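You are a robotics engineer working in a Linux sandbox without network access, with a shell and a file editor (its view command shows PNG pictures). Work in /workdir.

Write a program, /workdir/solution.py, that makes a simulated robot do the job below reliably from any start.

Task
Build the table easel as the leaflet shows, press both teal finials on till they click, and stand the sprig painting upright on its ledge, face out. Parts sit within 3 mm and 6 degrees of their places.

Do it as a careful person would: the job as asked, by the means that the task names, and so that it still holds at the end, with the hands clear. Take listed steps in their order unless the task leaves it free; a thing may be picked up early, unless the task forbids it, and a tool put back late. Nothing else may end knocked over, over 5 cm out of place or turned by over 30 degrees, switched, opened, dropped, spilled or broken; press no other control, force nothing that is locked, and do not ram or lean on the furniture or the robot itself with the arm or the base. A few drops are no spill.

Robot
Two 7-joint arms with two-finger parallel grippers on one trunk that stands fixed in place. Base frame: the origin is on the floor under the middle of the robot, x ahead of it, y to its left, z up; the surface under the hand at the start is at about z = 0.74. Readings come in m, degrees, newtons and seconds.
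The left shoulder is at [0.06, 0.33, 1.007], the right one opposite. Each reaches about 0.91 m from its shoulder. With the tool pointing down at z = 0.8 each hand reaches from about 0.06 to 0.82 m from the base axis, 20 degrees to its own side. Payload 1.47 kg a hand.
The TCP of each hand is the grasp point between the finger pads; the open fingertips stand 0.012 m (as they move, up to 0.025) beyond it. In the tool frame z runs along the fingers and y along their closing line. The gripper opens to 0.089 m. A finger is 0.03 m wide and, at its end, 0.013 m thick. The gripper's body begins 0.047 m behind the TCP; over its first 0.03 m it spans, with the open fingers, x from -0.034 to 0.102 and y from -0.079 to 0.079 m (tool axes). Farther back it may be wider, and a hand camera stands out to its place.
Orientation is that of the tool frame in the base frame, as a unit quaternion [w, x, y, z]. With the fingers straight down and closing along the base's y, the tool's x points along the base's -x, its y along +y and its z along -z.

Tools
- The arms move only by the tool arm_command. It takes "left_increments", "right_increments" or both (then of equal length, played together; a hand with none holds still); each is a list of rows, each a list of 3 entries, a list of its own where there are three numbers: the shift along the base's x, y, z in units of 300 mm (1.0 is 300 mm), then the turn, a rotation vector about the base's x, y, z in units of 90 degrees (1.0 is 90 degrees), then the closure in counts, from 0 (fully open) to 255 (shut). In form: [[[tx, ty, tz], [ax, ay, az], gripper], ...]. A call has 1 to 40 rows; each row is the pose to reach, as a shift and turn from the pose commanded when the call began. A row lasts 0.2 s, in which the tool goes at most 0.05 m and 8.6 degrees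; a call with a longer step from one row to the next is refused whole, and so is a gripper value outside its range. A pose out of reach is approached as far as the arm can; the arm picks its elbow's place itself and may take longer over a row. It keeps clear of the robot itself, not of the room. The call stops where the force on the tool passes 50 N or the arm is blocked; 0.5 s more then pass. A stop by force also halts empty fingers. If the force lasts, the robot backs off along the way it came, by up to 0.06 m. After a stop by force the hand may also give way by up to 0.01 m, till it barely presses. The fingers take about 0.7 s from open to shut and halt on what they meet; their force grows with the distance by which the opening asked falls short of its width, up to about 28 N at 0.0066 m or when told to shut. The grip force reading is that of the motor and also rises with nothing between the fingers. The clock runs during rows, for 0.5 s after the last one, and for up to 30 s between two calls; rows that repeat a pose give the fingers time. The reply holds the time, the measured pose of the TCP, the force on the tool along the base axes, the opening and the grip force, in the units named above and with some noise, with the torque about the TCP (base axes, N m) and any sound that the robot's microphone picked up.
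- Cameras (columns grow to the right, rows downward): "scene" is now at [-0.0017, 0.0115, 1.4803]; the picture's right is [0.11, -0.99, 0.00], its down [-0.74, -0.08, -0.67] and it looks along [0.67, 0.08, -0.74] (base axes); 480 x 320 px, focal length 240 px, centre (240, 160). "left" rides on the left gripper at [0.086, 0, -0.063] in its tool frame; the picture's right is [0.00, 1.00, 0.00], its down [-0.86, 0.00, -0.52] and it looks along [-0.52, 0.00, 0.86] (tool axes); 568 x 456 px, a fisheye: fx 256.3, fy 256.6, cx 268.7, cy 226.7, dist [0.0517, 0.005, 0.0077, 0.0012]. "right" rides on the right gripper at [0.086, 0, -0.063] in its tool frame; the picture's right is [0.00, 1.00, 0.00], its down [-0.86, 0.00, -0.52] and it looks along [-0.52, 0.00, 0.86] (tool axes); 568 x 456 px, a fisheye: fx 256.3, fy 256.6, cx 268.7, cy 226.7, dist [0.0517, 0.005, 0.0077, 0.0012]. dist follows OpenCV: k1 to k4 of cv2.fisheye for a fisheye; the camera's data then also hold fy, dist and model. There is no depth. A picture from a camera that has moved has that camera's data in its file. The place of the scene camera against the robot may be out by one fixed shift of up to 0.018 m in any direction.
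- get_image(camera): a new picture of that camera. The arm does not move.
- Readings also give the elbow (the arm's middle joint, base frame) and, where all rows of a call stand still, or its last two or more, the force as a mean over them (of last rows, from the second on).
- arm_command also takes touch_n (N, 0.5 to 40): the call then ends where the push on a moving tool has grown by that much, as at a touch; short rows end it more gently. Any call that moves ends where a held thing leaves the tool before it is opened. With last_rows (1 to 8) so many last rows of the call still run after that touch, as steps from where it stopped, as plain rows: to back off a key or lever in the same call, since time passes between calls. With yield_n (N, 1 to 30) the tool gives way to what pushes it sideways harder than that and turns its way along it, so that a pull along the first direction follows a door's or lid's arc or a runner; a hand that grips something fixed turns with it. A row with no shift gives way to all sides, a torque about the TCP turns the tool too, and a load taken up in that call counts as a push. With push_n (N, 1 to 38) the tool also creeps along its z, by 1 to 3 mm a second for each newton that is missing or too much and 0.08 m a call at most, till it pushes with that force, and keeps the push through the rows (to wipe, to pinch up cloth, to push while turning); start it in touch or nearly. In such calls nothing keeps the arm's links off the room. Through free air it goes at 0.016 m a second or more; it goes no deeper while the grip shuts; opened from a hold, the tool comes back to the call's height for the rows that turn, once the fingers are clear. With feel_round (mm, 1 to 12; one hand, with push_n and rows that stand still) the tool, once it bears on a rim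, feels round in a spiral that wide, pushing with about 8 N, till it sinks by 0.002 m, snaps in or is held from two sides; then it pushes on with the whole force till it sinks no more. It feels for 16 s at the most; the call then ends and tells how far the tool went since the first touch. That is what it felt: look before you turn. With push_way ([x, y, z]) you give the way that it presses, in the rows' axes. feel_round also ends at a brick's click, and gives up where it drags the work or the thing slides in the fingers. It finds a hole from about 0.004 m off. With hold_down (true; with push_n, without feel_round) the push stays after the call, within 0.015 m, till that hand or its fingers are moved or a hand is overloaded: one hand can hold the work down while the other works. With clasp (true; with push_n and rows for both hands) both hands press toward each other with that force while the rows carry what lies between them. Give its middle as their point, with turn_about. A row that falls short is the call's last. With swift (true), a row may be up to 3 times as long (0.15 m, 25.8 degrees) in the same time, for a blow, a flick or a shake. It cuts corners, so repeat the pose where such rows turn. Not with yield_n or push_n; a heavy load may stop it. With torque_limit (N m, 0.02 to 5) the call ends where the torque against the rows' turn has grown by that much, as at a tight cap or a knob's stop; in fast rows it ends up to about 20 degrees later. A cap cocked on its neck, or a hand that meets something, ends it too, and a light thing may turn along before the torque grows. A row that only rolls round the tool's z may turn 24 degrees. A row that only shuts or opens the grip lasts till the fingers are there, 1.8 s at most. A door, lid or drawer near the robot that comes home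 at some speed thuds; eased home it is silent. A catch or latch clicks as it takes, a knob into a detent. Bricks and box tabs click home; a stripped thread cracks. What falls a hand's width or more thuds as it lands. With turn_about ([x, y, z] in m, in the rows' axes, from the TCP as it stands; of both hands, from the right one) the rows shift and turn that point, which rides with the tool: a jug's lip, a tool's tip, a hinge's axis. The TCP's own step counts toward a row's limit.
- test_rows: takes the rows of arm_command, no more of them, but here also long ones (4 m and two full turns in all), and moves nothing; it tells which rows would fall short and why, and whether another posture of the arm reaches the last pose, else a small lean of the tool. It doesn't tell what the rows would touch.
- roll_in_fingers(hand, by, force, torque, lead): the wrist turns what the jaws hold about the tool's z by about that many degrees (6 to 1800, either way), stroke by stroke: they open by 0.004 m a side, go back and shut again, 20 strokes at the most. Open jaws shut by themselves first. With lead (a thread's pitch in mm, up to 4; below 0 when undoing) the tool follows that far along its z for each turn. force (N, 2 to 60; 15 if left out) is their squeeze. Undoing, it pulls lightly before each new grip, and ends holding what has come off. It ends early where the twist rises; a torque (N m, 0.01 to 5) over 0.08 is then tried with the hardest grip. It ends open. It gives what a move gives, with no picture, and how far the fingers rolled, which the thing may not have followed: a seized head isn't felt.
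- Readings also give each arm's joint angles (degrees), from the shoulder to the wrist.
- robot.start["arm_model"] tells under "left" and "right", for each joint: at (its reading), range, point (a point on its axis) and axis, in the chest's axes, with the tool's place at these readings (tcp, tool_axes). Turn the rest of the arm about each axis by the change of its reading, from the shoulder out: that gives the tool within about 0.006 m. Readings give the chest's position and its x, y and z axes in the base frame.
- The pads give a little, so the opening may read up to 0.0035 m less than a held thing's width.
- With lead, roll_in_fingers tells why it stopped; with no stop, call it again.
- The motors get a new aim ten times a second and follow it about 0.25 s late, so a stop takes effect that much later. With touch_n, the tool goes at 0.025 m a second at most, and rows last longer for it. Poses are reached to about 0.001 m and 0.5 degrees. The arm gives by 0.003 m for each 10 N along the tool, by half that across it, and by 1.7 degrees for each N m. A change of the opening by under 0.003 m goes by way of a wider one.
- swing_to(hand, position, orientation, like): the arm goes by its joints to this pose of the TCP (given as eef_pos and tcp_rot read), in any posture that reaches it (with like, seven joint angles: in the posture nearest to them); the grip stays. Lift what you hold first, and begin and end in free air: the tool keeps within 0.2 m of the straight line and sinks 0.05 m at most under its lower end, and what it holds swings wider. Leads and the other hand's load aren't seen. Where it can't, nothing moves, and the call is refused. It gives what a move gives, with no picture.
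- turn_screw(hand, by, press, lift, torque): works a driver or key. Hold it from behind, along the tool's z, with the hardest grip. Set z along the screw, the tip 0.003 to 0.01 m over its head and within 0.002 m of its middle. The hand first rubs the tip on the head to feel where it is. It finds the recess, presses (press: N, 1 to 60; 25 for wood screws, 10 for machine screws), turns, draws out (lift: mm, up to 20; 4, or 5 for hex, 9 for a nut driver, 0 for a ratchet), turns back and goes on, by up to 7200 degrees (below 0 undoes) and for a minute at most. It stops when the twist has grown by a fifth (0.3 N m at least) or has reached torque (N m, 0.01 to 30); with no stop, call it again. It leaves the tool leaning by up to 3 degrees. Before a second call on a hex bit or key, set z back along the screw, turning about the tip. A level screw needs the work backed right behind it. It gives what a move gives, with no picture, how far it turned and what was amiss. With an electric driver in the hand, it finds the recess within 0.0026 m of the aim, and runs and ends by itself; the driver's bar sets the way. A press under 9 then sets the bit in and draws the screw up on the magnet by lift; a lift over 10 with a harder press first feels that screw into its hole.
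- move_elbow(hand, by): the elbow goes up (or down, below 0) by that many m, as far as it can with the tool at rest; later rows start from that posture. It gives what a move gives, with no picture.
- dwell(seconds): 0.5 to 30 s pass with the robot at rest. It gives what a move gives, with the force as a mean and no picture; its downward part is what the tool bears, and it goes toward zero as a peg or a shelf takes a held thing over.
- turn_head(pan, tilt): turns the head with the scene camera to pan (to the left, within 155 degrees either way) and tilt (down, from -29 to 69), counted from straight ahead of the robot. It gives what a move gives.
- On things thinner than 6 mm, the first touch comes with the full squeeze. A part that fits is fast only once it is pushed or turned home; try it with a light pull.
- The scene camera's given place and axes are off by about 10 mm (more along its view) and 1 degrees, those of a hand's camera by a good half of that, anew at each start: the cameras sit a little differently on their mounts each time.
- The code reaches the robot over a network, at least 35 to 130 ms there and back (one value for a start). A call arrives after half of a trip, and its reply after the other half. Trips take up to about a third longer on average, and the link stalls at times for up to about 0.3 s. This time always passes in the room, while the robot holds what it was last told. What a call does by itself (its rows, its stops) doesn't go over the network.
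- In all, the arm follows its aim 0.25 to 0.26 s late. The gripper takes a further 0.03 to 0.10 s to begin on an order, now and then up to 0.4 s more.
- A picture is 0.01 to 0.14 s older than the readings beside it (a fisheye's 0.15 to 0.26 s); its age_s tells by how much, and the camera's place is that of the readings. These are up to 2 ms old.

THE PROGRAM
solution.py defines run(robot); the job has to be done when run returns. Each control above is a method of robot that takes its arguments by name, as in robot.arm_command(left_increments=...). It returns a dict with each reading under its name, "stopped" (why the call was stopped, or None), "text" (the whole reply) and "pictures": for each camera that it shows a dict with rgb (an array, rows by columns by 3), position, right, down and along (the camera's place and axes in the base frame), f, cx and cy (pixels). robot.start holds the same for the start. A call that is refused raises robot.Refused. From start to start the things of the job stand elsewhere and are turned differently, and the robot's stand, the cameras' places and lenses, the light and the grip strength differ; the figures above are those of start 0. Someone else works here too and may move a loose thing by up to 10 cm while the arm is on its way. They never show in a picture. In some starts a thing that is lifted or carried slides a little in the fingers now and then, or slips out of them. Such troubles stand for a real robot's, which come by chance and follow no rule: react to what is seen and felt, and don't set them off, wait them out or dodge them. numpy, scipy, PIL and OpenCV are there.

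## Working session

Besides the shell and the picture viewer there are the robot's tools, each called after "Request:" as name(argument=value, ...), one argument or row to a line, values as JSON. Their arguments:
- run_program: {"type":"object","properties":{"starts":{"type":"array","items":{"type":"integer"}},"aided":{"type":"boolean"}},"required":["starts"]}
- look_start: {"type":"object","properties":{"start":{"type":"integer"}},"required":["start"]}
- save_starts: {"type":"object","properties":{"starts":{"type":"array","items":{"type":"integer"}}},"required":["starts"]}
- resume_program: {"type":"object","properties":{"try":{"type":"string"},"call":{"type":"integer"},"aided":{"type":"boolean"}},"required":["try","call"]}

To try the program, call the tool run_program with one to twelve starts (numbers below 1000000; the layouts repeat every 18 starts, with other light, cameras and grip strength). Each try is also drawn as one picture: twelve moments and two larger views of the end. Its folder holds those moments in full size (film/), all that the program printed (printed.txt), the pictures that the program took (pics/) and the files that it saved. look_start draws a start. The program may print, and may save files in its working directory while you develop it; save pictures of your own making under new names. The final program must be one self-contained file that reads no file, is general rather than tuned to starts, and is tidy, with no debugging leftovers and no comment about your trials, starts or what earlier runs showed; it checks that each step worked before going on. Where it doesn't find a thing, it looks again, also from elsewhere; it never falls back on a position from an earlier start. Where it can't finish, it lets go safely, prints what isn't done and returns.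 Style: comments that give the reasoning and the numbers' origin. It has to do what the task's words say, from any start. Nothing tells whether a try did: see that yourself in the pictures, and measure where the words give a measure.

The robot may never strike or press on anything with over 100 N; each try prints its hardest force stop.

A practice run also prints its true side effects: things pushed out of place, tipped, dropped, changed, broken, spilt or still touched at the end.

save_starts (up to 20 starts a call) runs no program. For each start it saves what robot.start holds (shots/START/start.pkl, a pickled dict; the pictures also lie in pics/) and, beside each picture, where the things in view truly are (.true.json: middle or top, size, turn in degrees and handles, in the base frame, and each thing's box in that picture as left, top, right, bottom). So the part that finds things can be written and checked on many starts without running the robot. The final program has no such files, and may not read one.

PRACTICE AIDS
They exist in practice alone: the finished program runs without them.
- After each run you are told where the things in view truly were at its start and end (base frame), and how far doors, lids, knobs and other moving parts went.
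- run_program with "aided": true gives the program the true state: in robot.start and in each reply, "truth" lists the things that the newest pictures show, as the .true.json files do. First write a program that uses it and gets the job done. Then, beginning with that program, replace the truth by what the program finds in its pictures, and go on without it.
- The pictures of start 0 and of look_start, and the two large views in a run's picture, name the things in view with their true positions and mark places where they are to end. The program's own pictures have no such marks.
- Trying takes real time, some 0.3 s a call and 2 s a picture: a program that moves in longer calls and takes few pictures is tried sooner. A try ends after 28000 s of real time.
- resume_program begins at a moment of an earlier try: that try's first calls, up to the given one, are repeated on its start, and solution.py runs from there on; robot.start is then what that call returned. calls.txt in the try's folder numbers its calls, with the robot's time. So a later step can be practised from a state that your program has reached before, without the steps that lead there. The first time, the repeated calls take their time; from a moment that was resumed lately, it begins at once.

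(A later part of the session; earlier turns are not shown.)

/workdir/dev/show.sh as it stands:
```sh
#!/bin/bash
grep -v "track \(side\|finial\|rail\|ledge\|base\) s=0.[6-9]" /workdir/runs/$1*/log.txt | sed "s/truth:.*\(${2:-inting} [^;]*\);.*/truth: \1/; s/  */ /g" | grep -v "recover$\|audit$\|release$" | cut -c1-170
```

```bash
cd /workdir; dev/show.sh 048_start70 inial | grep -v "truth\|search\|find$\|^ finial" | cut -c1-150 | sed -n '/STEP rail/,$p'
```

```text
[527s c131 p39] STEP rail
[533s c131 p39] pick rail left at [678.3 32.1 772.7] lean 0 roll 80 grasp [ 0. 0. 27.7] open 42 cost 0.3
[544s c134 p40] confirm rail True 0.96 0.45 tilt 0 head 164 err [-0.5 0.1 -1. ] yaw 0.0
[552s c138 p41] gripped w=24.1 dq=[-14. 3. 26. -1. -25. 3. 11.]
[555s c139 p41] STOPPED stopped in row 8 (left hand): the held thing left the tool; the commanded pose is now the measured one [678.5 31.5 802.8]
Trying again: the part slipped out.
 rail [679.1 31.4 745. ] tilt 0 err [ 0.1 -0.6 -1. ] yaw 0.0
[637s c158 p49] confirm rail True 0.80 0.26 tilt 0 head -16 err [ 0.1 -0.5 -1. ] yaw 0.0
[637s c158 p49] STEP rail
[641s c158 p49] pick rail left at [679.1 31.5 772.7] lean 0 roll 80 grasp [ 0. 0. 27.7] open 42 cost 0.3
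[660s c166 p51] gripped w=23.8 dq=[-14. 3. 25. -1. -25. 3. 11.]
[676s c169 p52] track rail in hand s=0.81 n=110 d=[0.4 0.5 0.3] r=[-0.2 -0.4 0.1] err [-0.1 0. -0.2] yaw -0.2
[682s c171 p53] track rail in hand s=0.81 n=109 d=[0.4 0.5 0.3] r=[-0.2 -0.5 0.1] err [-0.8 0.2 -0.5] yaw 0.3
[692s c174 p53] feel 5N -> True short by [ 0. -1.7 10.6] F=[ 0.4 -0.4 0.4] 
[698s c177 p54] STEP left finial
[700s c177 p54] pick finial left at [ 476.2 -115.9 775.7] lean 0 roll 32 grasp [ 0. 0. 30.7] open 41 cost 0.0
[711s c180 p55] confirm finial True 0.81 0.61 0.55 0.62 0.63 0.63 0.44 0.60 0.66 0.62 0.53 0.52 0.48 0.49 0.49 0.62 0.42 0.68 tilt 0 head -74 err [-0.
[725s c186 p56] gripped w=22.5 dq=[-19. 3. 23. -1. -21. 2. 13.]
[735s c188 p56] INJECT drop of finial at row 5/8 [556.4 56.9 966.5]
[739s c189 p56] heard: thud
Trying again: injected drop.
[841s c209 p64] confirm finial True 0.76 0.65 0.47 0.47 0.39 0.48 0.65 0.55 0.75 0.75 0.51 0.69 0.69 0.61 0.51 0.51 0.43 0.60 tilt 77 head -80 err [ 0
[841s c209 p64] STEP left finial
[841s c209 p64] regrasp
[845s c209 p64] pick finial left at [632.4 146.1 776.2] lean 25 roll 62 grasp [-16.4 0. 28.9] open 41 cost 1.0
[870s c217 p66] gripped w=22.7 dq=[ 1. 0. -2. -0. 1. -0. -1.]
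[873s c218 p66] set_down
[883s c220 p67] track finial in hand s=0.97 n=14 d=[-0.3 0.2 -0.3] r=[-0.1 -0.1 -0. ] err [ 0.6 -0.6 0.6] yaw 44.8
[888s c222 p68] track finial in hand s=0.96 n=14 d=[-0.3 0.2 -0.3] r=[-0.1 -0.1 -0. ] err [ 0.2 -0.2 0.5] yaw 44.8
[898s c227 p68] feel 5N -> True short by [-1.3 -0. 11.2] F=[ 0.2 -0.3 0.9] 
[903s c230 p68] STEP left finial
[905s c230 p68] pick finial left at [473.2 347.2 775.7] lean 0 roll -5 grasp [ 0. 0. 30.7] open 41 cost 0.0
[915s c232 p69] confirm finial True 0.84 0.59 0.63 0.63 0.55 0.56 0.64 0.63 0.48 0.60 0.46 0.62 0.61 0.50 0.49 0.43 0.50 0.64 tilt 0 head -42 err [ 0.
[926s c236 p70] gripped w=22.4 dq=[ 13. 0. -12. -0. 5. 0. -3.]
[942s c240 p71] track finial in hand s=0.91 n=53 d=[ 1.7 0.4 -2.5] r=[-0.2 -2.3 0. ] err [-0.6 -1.7 1.2] yaw -12.4
[950s c242 p72] track finial in hand s=0.85 n=53 d=[ 1.2 0.4 -2.2] r=[-0.3 -4.4 0. ] err [-0.5 -0.5 0.7] yaw -12.2
[957s c244 p73] track finial in hand s=0.85 n=53 d=[ 0.1 0.1 -0. ] r=[-0.1 0. 0. ] err [-0.4 -0.4 0.8] yaw -12.1
[969s c249 p73] heard: snap
[969s c249 p73] feel 5N -> True short by [ 1.2 -0.5 11. ] F=[-0.2 0. 0.1] heard: snap
[969s c249 p73] press
[979s c253 p74] STEP right finial
[984s c253 p74] pick finial left at [637.7 359.5 775.8] lean 0 roll 3 grasp [ 0. 0. 30.7] open 41 cost 0.0
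[997s c255 p75] confirm finial True 0.79 0.61 0.69 0.59 0.47 0.67 0.66 0.64 0.43 0.58 0.69 0.65 0.58 0.41 0.50 0.47 0.53 0.59 tilt 0 head 77 err [-0. 
[1008s c259 p76] gripped w=22.7 dq=[ 9. 1. -10. -0. 8. 0. -5.]
[1027s c261 p76] STOPPED stopped in row 27 (left hand): the held thing left the tool; the commanded pose is now the measured one [ 554.4 -104.7 986.5]
[1027s c261 p76] heard: thud
Trying again: the part slipped out.
[1122s c280 p84] confirm finial True 0.78 0.55 0.45 0.62 0.44 0.78 0.63 0.62 0.64 0.50 0.49 0.51 0.65 0.64 0.58 0.55 0.60 0.63 tilt 77 head 118 err [-
[1122s c280 p84] STEP right finial
[1122s c280 p84] regrasp
[1150s c280 p84] pick finial left at [692.1 -0. 772.7] lean 0 roll 35 grasp [-15.3 0. 19. ] open 41 cost 0.7
[1189s c288 p86] gripped w=22.8 dq=[-1. -0. 4. 0. -3. -0. 1.]
[1191s c289 p86] set_down
[1194s c290 p86] STOPPED stopped in row 9 (left hand): the held thing left the tool; the commanded pose is now the measured one [698.2 4.3 827.4]
Trying again: the part slipped out.
[1285s c309 p94] confirm finial True 0.83 0.61 0.54 0.62 0.65 0.56 0.61 0.62 0.61 0.59 0.54 0.55 0.53 0.58 0.59 0.59 0.57 0.53 tilt 0 head 65 err [ 0.
[1285s c309 p94] STEP right finial
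[1291s c309 p94] pick finial right at [699.4 -14.9 775.8] lean 0 roll -39 grasp [ 0. 0. 30.7] open 41 cost 0.7
[1325s c319 p96] gripped w=22.4 dq=[ -6. 1. 14. -1. -13. 1. 5.]
[1332s c321 p96] STOPPED stopped in row 12 (right hand): the held thing left the tool; the commanded pose is now the measured one [ 705.4 -185.7 914.3
Trying again: the part slipped out.
[1409s c340 p104] confirm finial True 0.85 0.71 0.66 0.63 0.58 0.67 0.64 0.67 0.67 0.61 0.50 0.57 0.55 0.58 0.64 0.64 0.54 0.57 tilt 180 head 133 err 
[1409s c340 p104] STEP right finial
[1410s c340 p104] regrasp
[1414s c340 p104] pick finial right at [726.6 -91. 772.4] lean 1 roll -143 grasp [-9.3 0. -4.2] open 41 cost 1.4
[1437s c349 p106] gripped w=23.3 dq=[-11. 3. 24. -1. -24. 3. 9.]
[1439s c350 p106] set_down
[1449s c352 p107] track finial in hand s=0.80 n=94 d=[ 0.8 0.6 -1.7] r=[ 0.2 1.1 -0.2] err [ 0.3 0.3 -0.1] yaw 90.0
[1453s c354 p108] track finial in hand s=0.81 n=94 d=[ 0.8 0.7 -1.7] r=[ 0.1 1.1 -0.2] err [ 0.8 -0.4 0.3] yaw -89.3
[1462s c359 p108] feel 5N -> True short by [ 1.6 -0.3 10.6] F=[0.8 0.3 1.3] 
[1466s c362 p108] STEP right finial
[1467s c362 p108] regrasp
[1470s c362 p108] pick finial left at [701.8 -76.3 777.2] lean 12 roll -88 grasp [-23.8 0. 8.4] open 41 cost 1.2
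[1486s c366 p109] confirm finial True 0.82 0.45 0.39 0.30 0.58 0.42 0.38 0.35 0.35 0.35 0.51 0.83 0.81 0.40 0.29 0.49 0.44 0.37 tilt 131 head -138 err
[1495s c370 p110] gripped w=22.8 dq=[ -6. 1. 15. -1. -16. 1. 6.]
[1498s c371 p110] set_down
[1502s c372 p110] STOPPED stopped in row 16 (left hand): the held thing left the tool; the commanded pose is now the measured one [699. -29.8 858.5]
[1502s c372 p110] heard: thud
Stopped: the part slipped out.
Not done: right finial, painting.
[1513s c376 p110] end, clock 1105.0
```

```bash
cd /workdir && dev/show.sh 048_start68 inial | grep -v "truth\|search\|find$\|confirm\|track" | cut -c1-140 | sed -n '/STEP/,$p' | head -150
```

```text
[234s c36 p14] STEP left side
[235s c36 p14] pick side left at [606. 190.1 899.6] lean 0 roll -14 grasp [ 24. 0. 138.2] open 30 cost 0.0
[274s c44 p16] gripped w=12.1 dq=[-13. 1. 15. -0. -7. 0. 5.]
[278s c45 p16] INJECT drop of side at row 10/13 [582.3 42.4 875.8]
Trying again: injected drop.
[288s c48 p17] set_down
[293s c49 p17] STOPPED stopped in row 7 (left hand): the held thing left the tool; the commanded pose is now the measured one [607.1 108.3 9
Trying again: the part slipped out.
 side [581.6 41.6 771.5] tilt 10 err [ 0.3 -0.2 -0.6] yaw 0.1
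[394s c68 p25] STEP left side
[394s c68 p25] pick side right at [582. 42. 911.9] lean 10 roll 36 grasp [ 24. 0. 138.2] open 30 cost 0.4
[420s c77 p27] gripped w=12.1 dq=[-24. 4. 32. -1. -21. 4. 12.]
[446s c87 p29] feel 5N -> True short by [ 0.3 -0.6 11.1] F=[-0.8 0.9 0.1] 
[490s c100 p34] STEP right side
[490s c100 p34] pick side right at [ 605.9 -190. 899.6] lean 0 roll 14 grasp [ 24. 0. 138.2] open 30 cost 0.0
[510s c109 p36] gripped w=11.9 dq=[-25. 3. 29. -0. -13. 1. 9.]
[513s c110 p36] INJECT drop of side at row 11/14 [582. -42.2 875.9]
Trying again: injected drop.
[522s c113 p37] set_down
Trying again: the side slipped out.
[530s c115 p38] let_go
[534s c116 p38] FORCE [ 1.8 -1. 16.1]
[545s c120 p38] FORCE [ 0.5 -0.1 14.2]
 base [580.5 -86.4 762.9] tilt 0 err [-0.5 0.6 -1.1] yaw 0.2
 side LOST
 side [ 573.3 -267.8 758.1] tilt 0 err [0.5 0.2 0.1] yaw 0.2
[875s c191 p68] STEP right side
[875s c191 p68] pick side right at [ 596.7 -275.8 895.5] lean 0 roll 26 grasp [ 24. 0. 138.2] open 30 cost 0.0
[900s c199 p70] gripped w=12.3 dq=[-19. 1. 21. -0. -8. 1. 5.]
[931s c209 p72] feel 5N -> True short by [-0.1 0.9 25.6] F=[-0.2 -0.7 -1. ] 
[956s c217 p74] feel 5N -> True short by [ 0. 0.3 11.6] F=[ 0.4 -0.5 0.8] 
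[964s c220 p75] STEP ledge
[969s c220 p75] pick ledge left at [727.5 284.5 772.5] lean 0 roll 5 grasp [-3.5 0. 27.7] open 45 cost 0.0
[999s c229 p77] gripped w=27.3 dq=[-4. 0. 6. 0. -6. 0. 3.]
[1007s c230 p77] INJECT drop of ledge at row 26/29 [549. -86.7 854.4]
[1015s c231 p77] STOPPED stopped in row 14 (left hand): the held thing left the tool; the commanded pose is now the measured one [668.3 161.
[1015s c231 p77] heard: thud
Trying again: injected drop.
 ledge [710.8 223.6 760. ] tilt 156 err [-0.3 0. -1.1] yaw 0.0
[1117s c251 p85] STEP ledge
[1117s c251 p85] regrasp
[1121s c251 p85] pick ledge left at [708.8 219.7 782.6] lean 22 roll -1 grasp [ -5.8 1.3 -22.1] open 46 cost 0.9
[1143s c258 p87] gripped w=27.9 dq=[-0. 0. 1. -0. -1. 0. 0.]
[1146s c259 p87] set_down
[1167s c265 p89] feel 5N -> False short by [ 0.7 0.1 -0.5] F=[0.1 0.4 0.3] 
[1173s c268 p89] STEP ledge
 ledge [717.9 334.8 760. ] tilt 156 err [-0.1 0.3 -1.1] yaw -0.4
[1244s c279 p94] regrasp
[1247s c279 p94] pick ledge left at [716.4 331. 782.6] lean 22 roll 2 grasp [ -5.8 1.3 -22.1] open 46 cost 0.9
[1269s c286 p96] gripped w=27.5 dq=[-4. 0. 5. -0. -5. 1. 3.]
[1272s c287 p96] set_down
[1293s c293 p98] feel 5N -> False short by [ 0.3 -0.3 0.4] F=[ 0.1 0. -0.8] 
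[1299s c296 p98] STEP ledge
 ledge [717.2 335.2 760. ] tilt 156 err [ 0.3 -0.3 -1.1] yaw -0.5
[1361s c307 p103] regrasp
[1363s c307 p103] pick ledge left at [715.9 331.3 782.6] lean 22 roll 2 grasp [ -5.8 1.3 -22.1] open 46 cost 0.9
[1381s c314 p105] gripped w=27.7 dq=[-11. 1. 14. -1. -13. 4. 7.]
[1384s c315 p105] set_down
[1404s c323 p107] feel 5N -> False short by [ 0.3 0.3 -0.1] F=[-0.2 0.3 0.5] 
[1410s c326 p107] STEP ledge
 ledge [716.7 382.8 762. ] tilt 90 err [-0.3 0.3 -0.5] yaw 0.0
[1463s c337 p112] regrasp
[1465s c337 p112] pick ledge left at [716.7 376.8 785.2] lean 0 roll 4 grasp [23.2 0. 6. ] open 30 cost 0.0
[1490s c346 p114] gripped w=11.9 dq=[ -9. 1. 13. -0. -12. 1. 6.]
[1492s c347 p114] set_down
[1512s c356 p116] feel 5N -> True short by [ 0.1 -0.4 6.4] F=[-0.9 0.4 1.4] 
[1518s c359 p116] STEP ledge
 ledge [716.7 376.6 745. ] tilt 0 err [-0.2 0.1 -0.5] yaw 0.4
[1565s c370 p121] pick ledge left at [716.9 373.1 772.7] lean 0 roll 2 grasp [-3.5 0. 27.7] open 45 cost 0.0
[1587s c377 p123] gripped w=26.7 dq=[ -8. 1. 12. -1. -12. 1. 6.]
[1599s c379 p123] STOPPED stopped in row 9 (left hand): the held thing left the tool; the commanded pose is now the measured one [717.6 374.
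Trying again: the part slipped out.
 ledge [715.2 376.4 744.8] tilt 0 err [ 0.3 -0.1 -0.7] yaw -0.6
[1667s c398 p131] STEP ledge
[1671s c398 p131] pick ledge left at [715.2 372.6 772.5] lean 0 roll 2 grasp [-3.5 0. 27.7] open 45 cost 0.0
[1693s c405 p133] gripped w=27.4 dq=[-12. 2. 17. -1. -16. 1. 8.]
[1730s c412 p135] feel 5N -> True short by [ 0.5 -0.8 8.8] F=[-0.3 -0.3 0.9] 
[1737s c415 p136] STEP rail
[1741s c415 p136] pick rail left at [743.4 113.8 772.5] lean 0 roll -94 grasp [ 0. -24. 27.7] open 42 cost 1.0
[1764s c422 p138] gripped w=23.6 dq=[-3. 0. 7. -0. -7. 0. 2.]
[1767s c423 p138] STOPPED stopped in row 8 (left hand): the held thing left the tool; the commanded pose is now the measured one [742.2 110.
Trying again: the part slipped out.
 rail [747.6 133. 744.8] tilt 0 err [ 0.6 0. -1.2] yaw -0.4
[1843s c442 p146] STEP rail
[1847s c442 p146] pick rail left at [747.8 134.7 775.1] lean 12 roll 87 grasp [ 0. -1.6 30.3] open 42 cost 1.3
[1867s c449 p148] gripped w=23.9 dq=[-14. 5. 38. -1. -39. 2. 13.]
[1871s c450 p148] INJECT drop of rail at row 12/15 [541.1 139.4 898.3]
Trying again: injected drop.
 rail [534.4 126.4 767.2] tilt 171 err [ 0.4 0.3 -0.8] yaw 0.1
[1991s c477 p156] STEP rail
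[1993s c477 p156] pick rail right at [533.9 124. 782.5] lean 9 roll -47 grasp [ 0. 0. 27.7] open 42 cost 0.4
[2018s c487 p158] gripped w=24.3 dq=[-19. 4. 26. -1. -26. 2. 15.]
[2044s c494 p160] feel 5N -> True short by [ 0.2 0.7 11.2] F=[ 0.8 -0.2 0.7] 
[2050s c497 p161] STEP left finial
[2056s c497 p161] pick finial left at [612.5 230.9 775.5] lean 0 roll 85 grasp [ 0. 0. 30.7] open 41 cost 1.5
[2085s c505 p163] gripped w=22.1 dq=[-16. 1. 17. -0. -14. 1. 9.]
[2091s c507 p163] STOPPED stopped in row 16 (left hand): the held thing left the tool; the commanded pose is now the measured one [603. 18.7
[2091s c507 p163] heard: thud
Trying again: the part slipped out.
 finial [622.6 21.3 753.6] tilt 77 err [-0.4 -0.7 -0.8] yaw 10.5
[2185s c526 p171] STEP left finial
[2186s c526 p171] regrasp
[2187s c526 p171] dislodge
[2188s c526 p171] push left way [ 1. 0. -0.] len 120 at [585.5 12.4 785.8] z [ 0. -0.4 -0.9] y [ 1. 0. -0.]
[2188s c526 p171] push
[2202s c529 p171] feel 5N -> False short by [-0.4 -0.2 0.6] F=[0.7 0.1 0.2] heard: thud
[2205s c530 p171] feel 6N -> True short by [-110.9 -3.1 2.7] F=[0.5 0.8 0.7] heard: thud
Trying again: the finial had to be pushed.
 finial [626.5 19.8 753.7] tilt 77 err [-0. -1.4 -0.7] yaw 8.1
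[2281s c548 p179] STEP left finial
[2282s c548 p179] regrasp
[2283s c548 p179] dislodge
[2283s c548 p179] push left way [ 1. 0. -0.] len 110 at [590.1 11. 785.9] z [ 0. -0.4 -0.9] y [ 1. 0. -0.]
[2283s c548 p179] push
[2299s c551 p179] feel 5N -> False short by [-0.2 -0.6 -0.1] F=[ 0.2 -0.1 -0.9] heard: thud
[2306s c556 p179] feel 6N -> True short by [-99.6 -3.7 3.1] F=[ 0.1 -0.1 0.9] heard: thud
Trying again: the finial had to be pushed.
 finial [630.6 19.1 753.7] tilt 77 err [-0.4 -0.4 -0.7] yaw 16.1
[2393s c574 p187] STEP left finial
[2393s c574 p187] regrasp
[2406s c574 p187] pick finial left at [629.3 16.8 778.8] lean 58 roll 82 grasp [-23.8 0. 8.4] open 41 cost 4.3
[2435s c582 p189] gripped w=22.5 dq=[-22. 8. 36. 3. -34. -13. 14.]
[2438s c583 p189] set_down
[2455s c588 p191] feel 5N -> True short by [0.6 0.1 9. ] F=[ 0.9 -0.6 0.4] 
[2459s c591 p191] STEP left finial
[2460s c591 p191] regrasp
[2469s c591 p191] pick finial right at [717.1 -13.1 776.2] lean 25 roll 116 grasp [-16.4 0. 28.9] open 41 cost 1.6
Trying again: the finial does not lie as it was seen before.
[2495s c596 p192] STEP left finial
[2498s c596 p192] pick finial right at [ 450.1 -300.2 769.5] lean 0 roll -4 grasp [ 0. 0. 30.7] open 41 cost 0.0
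Traceback (most recent call last):
 File "solution.py", line 2581, in run
 try: _run(_R(robot))
 ~~~~^^^^^^^^^^^
 File "solution.py", line 2468, in run
 job.build()
 ~~~~~~~~~^^
 File "solution.py", line 2435, in build
 self.do(world.open_steps()[0])
 ~~~~~~~^^^^^^^^^^^^^^^^^^^^^^^
 File "solution.py", line 2500, in g
 r=f(*a,**k)
 File "solution.py", line 2377, in do
 self.pick(part, take)
 ~~~~~~~~~^^^^^^^^^^^^
 File "solution.py", line 2125, in pick
 self.grasp(part, hold)
 ~~~~~~~~~~^^^^^^^^^^^^
 File "solution.py", line 2500, in g
 r=f(*a,**k)
```

```bash
cd /workdir && dev/show.sh 048_start71 side | cut -c1-165 | sed -n '/STEP/,/STEP rail/p' | head -120; dev/show.sh 048_start71 inting | cut -c1-165 | sed -n '/STEP painting/,/Traceback/p'
```

```text
[267s c37 p14] STEP left side
[268s c37 p14] pick side left at [556. 340.1 899.6] lean 0 roll 1 grasp [ 24. 0. 138.2] open 30 cost 0.0
[313s c47 p16] gripped w=11.9 dq=[-14. 0. 15. -0. -3. 0. 2.]
[324s c50 p17] track side in hand s=0.81 n=116 d=[0.1 0.3 0.5] r=[0.1 0.1 0.1] err [ 0.4 -0.3 -0.6] yaw -0.2
[332s c52 p18] track side in hand s=0.80 n=116 d=[0.2 0.4 0.6] r=[0. 0.1 0. ] err [ 0.7 -0.4 -0.4] yaw -0.2
[338s c54 p18] feel 5N -> True short by [-0.2 -0.4 10.5] F=[-0.3 0.4 0.2] 
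[345s c57 p19] STEP right side
[346s c57 p19] pick side left at [556. -39.8 900. ] lean 0 roll -36 grasp [ 24. 0. 138.2] open 30 cost 0.0
[363s c63 p21] gripped w=12.0 dq=[-18. 2. 24. -0. -15. 1. 9.]
[366s c64 p21] INJECT drop of side at row 5/8 [531.8 9.5 899.1]
Trying again: injected drop.
[375s c67 p22] track side in hand s=0.33 n=103 d=[17.4 1.6 16.3] r=[-1.5 7.5 0.4] err [15. 10.8 28.8] yaw 10.7
Trying again: the side cannot be made out in the fingers.
[375s c67 p22] let_go
[389s c68 p22] STOPPED stopped in row 18 (left hand): the held thing left the tool; the commanded pose is now the measured one [ 533.1 341.3 1106.5]
[389s c68 p22] heard: thud
[428s c79 p25] truth: side [505. 320. 768.] y-107 t90
[429s c79 p25] find
[467s c85 p28] search 
 side [510.9 399. 767.3] tilt 90 err [ 0.6 0.2 -0.7] yaw 13.2
[491s c89 p30] confirm side True 0.72 tilt 90 head -4 err [ 0.7 0.4 -0.7] yaw 13.2
[491s c89 p30] STEP right side
[493s c89 p30] regrasp
[498s c89 p30] pick side left at [523. 323.2 785.9] lean 0 roll -92 grasp [17.1 18.7 75. ] open 70 cost 1.0
[519s c96 p32] gripped w=53.6 dq=[ 11. 0. -11. -0. 5. 0. -4.]
[521s c97 p32] set_down
[526s c98 p32] STOPPED stopped in row 12 (left hand): the held thing left the tool; the commanded pose is now the measured one [520.7 229.2 992.4]
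[526s c98 p32] heard: thud
Trying again: the part slipped out.
[552s c107 p35] truth: side [580. 298. 763.] y-139 t83
[553s c107 p35] find
[592s c113 p38] search 
 side [639.8 348.7 752.4] tilt 83 err [ 0.2 -0.3 -1. ] yaw -0.4
[618s c117 p40] confirm side True 0.74 tilt 83 head -50 err [ 0.1 -0.2 -0.4] yaw -0.5
[618s c117 p40] STEP right side
[619s c117 p40] regrasp
[624s c117 p40] pick side left at [578.7 271.1 785. ] lean 7 roll -52 grasp [ 19.4 19.8 100. ] open 62 cost 1.3
[647s c125 p42] gripped w=45.0 dq=[ 21. 2. -23. -1. 15. 2. -10.]
[650s c126 p42] set_down
[664s c128 p43] track side in hand s=0.64 n=155 d=[0.8 0.2 0.1] r=[ 0.4 -0.1 0.5] err [-0.8 -0.6 -0.4] yaw 88.3
[669s c130 p44] track side in hand s=0.65 n=155 d=[0.8 0.2 0.1] r=[ 0.4 -0.1 0.5] err [-0.8 -0.6 -0.6] yaw 33.3
[677s c133 p44] feel 5N -> True short by [-0.2 0.2 10. ] F=[-1.9 0.4 2.3] 
[681s c136 p44] STEP right side
[683s c136 p44] pick side left at [ 452. -118.6 773. ] lean 60 roll -9 grasp [ 23.7 21.7 146.4] open 54 cost 2.4
[691s c139 p45] confirm side True 0.84 tilt 90 head -135 err [ 0.2 -0.2 -0.7] yaw -20.6
[705s c146 p46] gripped w=30.5 dq=[-3. -2. 4. -0. 2. -0. -4.]
[721s c149 p47] track side in hand s=0.81 n=147 d=[-8.3 0.3 3.8] r=[ 0.1 -7.4 0.8] err [ 1. -1. 0.6] yaw -1.0
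[727s c151 p48] track side in hand s=0.81 n=110 d=[ 0.1 -0. -0. ] r=[0.1 0.1 0. ] err [ 1. -1.2 -0.9] yaw -1.0
[736s c156 p48] feel 5N -> True short by [-0.3 0.5 21.4] F=[-0.7 1. 0.7] 
[739s c157 p49] track side in hand s=0.83 n=92 d=[ 0.1 -0. 0. ] r=[ 0.1 0. -0. ] err [ 0.5 -1.2 -0.6] yaw -0.9
[748s c160 p50] track side in hand s=0.80 n=117 d=[ 0.2 -0.1 -0. ] r=[0.1 0.1 0. ] err [ 0.7 -1. -0.1] yaw -1.4
[756s c163 p50] feel 5N -> True short by [ 0.1 -1.1 20.8] F=[-0.1 -0.2 0.7] 
[760s c164 p51] track side in hand s=0.85 n=81 d=[-0.2 -0.2 0.1] r=[ 0.3 -0.1 -0.1] err [ 0.5 -1.4 -0.6] yaw -0.5
[768s c167 p52] track side in hand s=0.83 n=102 d=[-0.1 -0.3 0.1] r=[ 0.3 -0.1 -0.1] err [ 0.5 -1.1 -0.1] yaw -1.0
[776s c171 p52] feel 5N -> True short by [-0.4 -1. 21.1] F=[-0.2 0.7 0.9] 
[780s c172 p53] track side in hand s=0.85 n=86 d=[ 0.1 -0.3 -0.1] r=[ 0.3 0.1 -0.1] err [ 0.5 -0.8 -0.3] yaw -0.5
[787s c175 p54] track side in hand s=0.82 n=114 d=[ 0.2 -0.3 0. ] r=[ 0.3 0.1 -0.1] err [ 0.3 -1.6 -0.5] yaw -1.0
[792s c177 p54] feel 5N -> True short by [ 0.3 -1.5 20.2] F=[-0.7 0.4 0.4] 
[796s c178 p55] track side in hand s=0.83 n=87 d=[ 0.4 -0.3 -0.2] r=[ 0.3 0.3 -0.1] err [ 0.6 -1.6 -0.4] yaw -1.2
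[805s c181 p56] track side in hand s=0.84 n=91 d=[ 0.5 -0.3 -0.1] r=[ 0.3 0.3 -0.1] err [ 0.3 -0.9 -0.9] yaw -1.1
[812s c183 p56] feel 5N -> True short by [ 0.8 -0.4 20.4] F=[ 0. -0.4 0.3] 
[817s c184 p57] track side in hand s=0.83 n=83 d=[ 0.7 -0.4 -0.2] r=[ 0.4 0.5 -0.1] err [ 0.8 -0.9 -0.2] yaw -1.1
[828s c187 p58] track side in hand s=0.80 n=119 d=[ 0.9 -0.4 -0.3] r=[ 0.5 0.5 -0.1] err [ 1.2 -1.1 -0.6] yaw -1.1
[835s c190 p58] feel 5N -> True short by [-0.3 -1. 21.8] F=[-0.4 0. 1.1] 
[839s c191 p59] track side in hand s=0.82 n=96 d=[ 1.2 -0.4 -0.4] r=[ 0.5 0.8 -0.1] err [ 0.4 -1.6 -0.6] yaw -1.2
[849s c194 p60] track side in hand s=0.78 n=120 d=[ 1.2 -0.4 -0.4] r=[ 0.5 0.7 -0.1] err [ 0.4 -1. -0.6] yaw -0.8
[855s c197 p60] feel 5N -> True short by [-0.1 -0.1 21.5] F=[-0.8 -0.8 1.2] 
[860s c198 p61] track side in hand s=0.82 n=82 d=[ 1.1 -0.4 -0.4] r=[ 0.5 0.7 -0.1] err [ 0.8 -1.4 -0.3] yaw -1.3
[870s c201 p62] track side in hand s=0.79 n=127 d=[ 1.2 -0.4 -0.4] r=[ 0.5 0.7 -0.1] err [ 1.2 -0.6 -0.4] yaw -0.7
[878s c205 p62] feel 5N -> True short by [-0.1 -1. 22.4] F=[ 0.2 -0.4 0.1] 
[882s c206 p63] track side in hand s=0.83 n=83 d=[ 1.1 -0.5 -0.3] r=[ 0.5 0.7 -0.1] err [ 0.7 -1.8 -0.1] yaw -1.3
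[890s c209 p64] track side in hand s=0.77 n=136 d=[ 1.4 -0.4 -0.4] r=[ 0.5 0.8 -0.1] err [ 0.2 -1. 0. ] yaw -0.5
[897s c211 p64] feel 5N -> True short by [-0.7 -0.1 22. ] F=[0.7 0.4 0.9] 
[901s c212 p65] track side in hand s=0.79 n=130 d=[ 1.5 -0.4 -0.5] r=[ 0.5 0.9 -0.1] err [ 0.5 -0.3 -0.2] yaw -0.4
[910s c215 p66] track side in hand s=0.80 n=97 d=[ 1.3 -0.5 -0.4] r=[ 0.5 0.8 -0.1] err [ 0.3 -1.4 -0.2] yaw -0.9
[920s c220 p66] feel 5N -> True short by [-0.2 -0.8 21.1] F=[-0.1 0.1 0.4] 
[924s c221 p67] track side in hand s=0.79 n=58 d=[-0. -0.4 0.2] r=[ 0.4 -0. -0.3] err [ 0.8 -2.2 -0.4] yaw -0.4
[934s c224 p68] track side in hand s=0.79 n=108 d=[ 1.5 -0.5 -0.5] r=[ 0.5 0.9 -0.1] err [ 0.8 -0.6 -0.1] yaw -1.3
[940s c227 p68] feel 5N -> True short by [ 0.3 -0.6 20.7] F=[0. 1.1 1. ] 
[944s c228 p69] track side in hand s=0.82 n=82 d=[ 0.1 0. -0.1] r=[0. 0.1 0. ] err [ 0.4 -0.1 -0.2] yaw -1.3
[954s c231 p70] track side in hand s=0.80 n=109 d=[ 0.3 0. -0.1] r=[0.1 0.2 0. ] err [ 0.6 -1.3 0.3] yaw -0.8
[960s c233 p70] feel 5N -> True short by [ 0. -0.2 21.6] F=[0. 0.8 1.2] 
[964s c234 p71] track side in hand s=0.84 n=86 d=[ 0.2 -0. -0. ] r=[0.1 0.2 0. ] err [ 1.1 -0.6 -0. ] yaw -0.9
Trying again: the side does not go into its place.
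[972s c236 p72] track side in hand s=0.81 n=107 d=[ 0.3 -0. -0.1] r=[0.1 0.2 0. ] err [ 1.1 -0.8 -0.3] yaw -0.9
[972s c236 p72] set_down
[980s c238 p73] track side in hand s=0.77 n=217 d=[ 0.3 -0. -0. ] r=[-0. 0.4 -0.2] err [ 0.2 -1. 0.1] yaw -0.3
[986s c240 p74] track side in hand s=0.78 n=217 d=[ 0.3 -0. 0.1] r=[ 0. 0.3 -0.2] err [ 0.9 -0.8 -1.3] yaw -0.3
[993s c242 p74] feel 5N -> True short by [ 0.2 -0.3 9. ] F=[-0.3 -1.1 0.4] 
[1038s c255 p77] truth: side [532. -39. 841.] y-89 t0
[1039s c255 p77] STEP right side
[1039s c255 p77] pick side right at [555.6 -39.6 899.5] lean 0 roll 30 grasp [ 24. 0. 138.2] open 30 cost 0.0
[1055s c260 p78] confirm side False 0.50
Trying again: the side is gone.
[1055s c260 p78] STEP right side
[1055s c260 p78] find
[1105s c269 p81] search 
 side LOST
[1252s c301 p95] search 
 side [532. -39.8 762.1] tilt 0 err [ 0. -0.6 0.1] yaw -0.4
[1286s c305 p97] confirm side True 0.61 tilt 0 head 1 err [ 0.4 -0.4 -0. ] yaw 0.1
[1287s c305 p97] pick side right at [556.6 -38.9 900.1] lean 0 roll 29 grasp [ 24. 0. 138.2] open 30 cost 0.0
[1312s c312 p98] track side s=0.59 n=151 d=[-0.1 0.1 0. ] r=[-0. -0. -0.1] err [ 0.3 -0.3 0. ] yaw 0.1
[1322s c316 p99] gripped w=11.9 dq=[-42. 11. 52. -1. -29. 5. 19.]
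[1332s c319 p100] track side in hand s=0.70 n=101 d=[-0.1 0.2 -0.4] r=[-0.2 0.1 0.1] err [0.3 0. 0.4] yaw -0.5
[1340s c321 p101] track side in hand s=0.74 n=100 d=[-0.2 0.1 -0.4] r=[-0.1 0.1 0.1] err [-0.5 0.5 0.2] yaw -0.5
[1350s c325 p101] feel 5N -> True short by [ 0.6 0.1 10.3] F=[ 0.2 -0.4 -0.4] 
[1356s c328 p102] STEP ledge
[1359s c328 p102] pick ledge left at [623.2 444.9 772.7] lean 0 roll -106 grasp [-3.5 0. 27.7] open 45 cost 0.3
[1375s c332 p103] confirm ledge True 0.71 0.46 0.45 0.43 0.42 0.42 0.33 0.42 tilt 0 head -153 err [ 0.4 0.1 -0.2] yaw 0.3
[1386s c338 p104] gripped w=26.7 dq=[-12. 1. 13. -0. -11. 1. 7.]
[1392s c339 p104] INJECT drop of ledge at row 9/12 [593.2 370.9 967.7]
Trying again: the robot refused: row 1 steps farther than a row can; nothing moved.
[1398s c341 p105] track ledge in hand s=0.61 n=235 d=[0.5 0.2 1.1] r=[-0.2 0.1 0.1] err [ 0.3 0.2 -0.3] yaw 0.2
[1398s c341 p105] set_down
[1403s c342 p105] STOPPED stopped in row 14 (left hand): the held thing left the tool; the commanded pose is now the measured one [631.6 487.8 798. ]
Trying again: the part slipped out.
[1431s c351 p108] truth: side [531. 109. 843.] y-90 t0
[1432s c351 p108] find
[1458s c357 p111] search 
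[2061s c525 p161] STEP painting
[2062s c525 p161] pick painting right at [ 666.8 -129.6 858.7] lean 0 roll -72 grasp [ 0. 0. 109.2] open 30 cost 0.1
[2077s c529 p162] track painting s=0.73 n=90 d=[ 0.2 -0.5 -0.1] r=[ 0. 0. -0.2] err [-0. -0.1 -0.6] yaw 0.0
[2083s c532 p163] track painting s=0.69 n=111 d=[ 0.5 -0.4 0.1] r=[-0. 0. 0.4] err [ 0.4 -0.4 -0.5] yaw 0.4
[2085s c533 p163] gripped w=11.7 dq=[-22. 4. 32. -1. -24. 3. 13.]
[2088s c534 p163] INJECT drop of painting at row 19/22 [496.1 151.2 879.5]
Trying again: injected drop.
[2129s c547 p166] track side s=0.57 n=292 d=[-0.1 -0.1 0.1] r=[ 0. 0.2 -0. ] err [ 0.4 -0.2 0. ] yaw -0.0
[2130s c547 p166] track side s=0.41 n=331 d=[-0.7 0.2 -0.4] r=[0. 0. 0.1] err [-0.2 0. -0.4] yaw 0.1
[2130s c547 p166] truth: inting [519. 154. 848.] y-90 t73
[2131s c547 p166] find
[2157s c553 p169] search 
 painting [502.2 154.4 800. ] tilt 18 err [-1.1 0.3 0.5] yaw 0.3
[2181s c559 p172] confirm painting True 0.73 tilt 17 head 0 err [-0.7 -0. 0.6] yaw 0.0
[2181s c559 p172] STEP painting
[2204s c565 p175] track painting s=0.77 n=385 d=[ 0.5 -0.1 0. ] r=[-0.1 -1.5 -0. ] err [-0.9 0. 0. ] yaw -0.1
[2207s c565 p175] truth: inting [519. 154. 848.] y-90 t73
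[2207s c565 p175] centre
[2207s c565 p175] push left way [-0. -1. -0.] len 4 at [509.1 231.7 850.9] z [-0. -0.3 -0.9] y [-0. -0.9 0.3]
[2207s c565 p175] push
[2219s c568 p175] feel 5N -> False short by [ 0.2 1.1 -0.4] F=[-1.2 -0.7 0. ] heard: snap
[2251s c581 p178] track painting s=0.75 n=384 d=[0.6 3. 0. ] r=[ 0. -1.7 -0.1] err [-0.7 0.3 0.2] yaw -0.1
[2253s c581 p178] truth: inting [519. 153. 848.] y-90 t73
[2253s c581 p178] centre
[2253s c581 p178] push left way [-0. -1. -0.] len 3 at [509.2 230.9 851.2] z [-0. -0.3 -0.9] y [-0. -0.9 0.3]
[2253s c581 p178] push
[2262s c584 p178] feel 5N -> False short by [0.2 0.5 0.2] F=[-0.2 -0.2 -0.7] heard: snap
[2295s c593 p181] track painting s=0.73 n=387 d=[0.4 2.3 0.5] r=[-0.1 -1.6 -0.2] err [-1.1 -0.7 0.9] yaw -0.2
[2297s c593 p181] truth: inting [519. 153. 848.] y-90 t73
[2297s c593 p181] centre
[2297s c593 p181] push left way [ 0. -1. -0.] len 2 at [509. 230. 851.4] z [ 0. -0.3 -0.9] y [ 0. -0.9 0.3]
[2297s c593 p181] push
[2309s c596 p181] feel 5N -> False short by [-1.5 0.4 -0.3] F=[-0.8 0. -0.2] heard: snap
[2345s c606 p184] track painting s=0.72 n=383 d=[ 0.6 2.2 -0.1] r=[-0.1 -1.5 -0.1] err [-0.9 -0.5 0.3] yaw -0.1
[2347s c606 p184] truth: inting [519. 153. 848.] y-90 t73
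[2347s c606 p184] centre
[2347s c606 p184] push left way [ 0. -1. -0.] len 2 at [509. 230.1 851.4] z [ 0. -0.3 -0.9] y [ 0. -0.9 0.3]
[2347s c606 p184] push
[2359s c609 p184] feel 5N -> False short by [ 0. -0.6 -0.3] F=[ 0.1 0. -0.1] heard: snap
[2394s c620 p187] track painting s=0.72 n=383 d=[ 0.5 2.3 -0.1] r=[ 0. -1.4 -0.1] err [-1. -0.5 0.3] yaw -0.0
[2397s c620 p187] truth: inting [519. 153. 848.] y-90 t73
[2397s c620 p187] centre
[2397s c620 p187] push left way [-0. -1. -0.] len 2 at [509. 230.2 851.4] z [-0. -0.3 -0.9] y [-0. -0.9 0.3]
[2397s c620 p187] push
[2409s c623 p187] feel 5N -> False short by [-0.4 -1.3 -1.1] F=[-0.6 -0.6 0.4] heard: snap
[2443s c633 p190] track painting s=0.73 n=383 d=[0.4 2.2 0.1] r=[-0.1 -1.5 -0.1] err [-1. -0.6 0.3] yaw -0.2
[2446s c633 p190] truth: inting [519. 153. 848.] y-90 t73
[2446s c633 p190] centre
[2446s c633 p190] push left way [-0. -1. -0.] len 2 at [509.1 230.1 851.2] z [-0. -0.3 -0.9] y [-0. -0.9 0.3]
[2446s c633 p190] push
[2458s c636 p190] feel 5N -> False short by [-0.5 0.4 0.8] F=[-0.7 0. -0.1] heard: snap
[2496s c649 p193] track painting s=0.74 n=387 d=[ 0.6 2.2 -0.1] r=[-0.1 -1.5 -0.1] err [-0.9 -0.7 0.5] yaw -0.1
[2498s c649 p193] truth: inting [519. 153. 848.] y-90 t73
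[2498s c649 p193] centre
[2498s c649 p193] push left way [ 0. -1. -0.] len 2 at [508.9 229.9 851.5] z [ 0. -0.3 -0.9] y [ 0. -0.9 0.3]
[2498s c649 p193] push
Traceback (most recent call last):
```

```bash
cd /workdir && dev/show.sh 048_start67 ledge | cut -c1-165 | sed -n '/STEP ledge/,$p' | head -12;  dev/show.sh 048_start68 base | cut -c1-175 | sed -n '/c110 /,/c191 /p'; sed -n 108,124p runs/048_start68/calls.txt | cut -c1-200
```

```text
[372s c77 p24] STEP ledge
[377s c77 p24] pick ledge left at [587. 325. 773.] lean 0 roll 65 grasp [-3.5 0. 27.7] open 45 cost 0.0
[393s c81 p25] confirm ledge True 0.82 0.53 0.53 0.66 0.67 0.63 0.35 0.54 tilt 0 head 25 err [-0.5 0.1 -0.2] yaw -0.1
[402s c86 p26] gripped w=26.7 dq=[-7. 0. 7. -0. -5. 0. 4.]
[407s c87 p26] INJECT drop of ledge at row 19/22 [449.7 100.5 938.3]
[415s c88 p26] heard: thud, thud, thud
Trying again: injected drop.
[450s c98 p29] truth: ledge [183. 118. 53.] y-68 t155
[451s c98 p29] find
[500s c104 p32] search 
 ledge LOST
[645s c136 p46] search 
[513s c110 p36] INJECT drop of side at row 11/14 [582. -42.2 875.9]
Trying again: injected drop.
[522s c113 p37] track side in hand s=0.75 n=181 d=[-0.3 -0. 0.5] r=[ 0.1 -0.2 0. ] err [ 1. -0.4 31.1] yaw 0.1
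[522s c113 p37] set_down
Trying again: the side slipped out.
[530s c115 p38] let_go
[534s c116 p38] FORCE [ 1.8 -1. 16.1]
[545s c120 p38] FORCE [ 0.5 -0.1 14.2]
[574s c128 p41] track base s=0.15 n=1634 d=[-0.3 0.4 -0.2] r=[ 0. 0. -0.3] 
[575s c128 p41] track base s=0.27 n=809 d=[-0.5 0.5 -0.2] r=[ 0. -0. -0.1] err [ 0.5 87.4 -1.3] yaw -0.2
[575s c128 p41] find
[606s c136 p44] search 
 base [580.5 -86.4 762.9] tilt 0 err [-0.5 0.6 -1.1] yaw 0.2
[623s c140 p46] confirm base True 0.74 tilt 0 head 0 err [-0.2 0.6 -0.9] yaw 0.2
[662s c150 p49] truth: l side [580. -45. 843.] y-90 t0; l side [ 573. -268. 837.] y-110 t0; ledge [726. 285. 756.] y-9 t0; p rail [748. 137. 752.] y77 t0; inting [ 717. -
[662s c150 p49] find
[699s c156 p52] search 
 side LOST
[833s c186 p66] search 
 side [ 573.3 -267.8 758.1] tilt 0 err [0.5 0.2 0.1] yaw 0.2
[875s c191 p68] confirm side True 0.68 tilt 0 head -20 err [ 0.9 0.3 -0.7] yaw -0.1
108 326.0 s arm_command
109 327.6 s arm_command
110 329.9 s arm_command
111 333.6 s arm_command
112 335.0 s arm_command
113 335.5 s get_image
114 339.1 s arm_command
115 339.6 s get_image
116 342.6 s arm_command
117 343.9 s arm_command
118 345.4 s arm_command
119 347.2 s arm_command
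120 352.1 s arm_command
121 354.6 s arm_command
122 355.1 s get_image
123 364.1 s arm_command
124 364.6 s get_image
```

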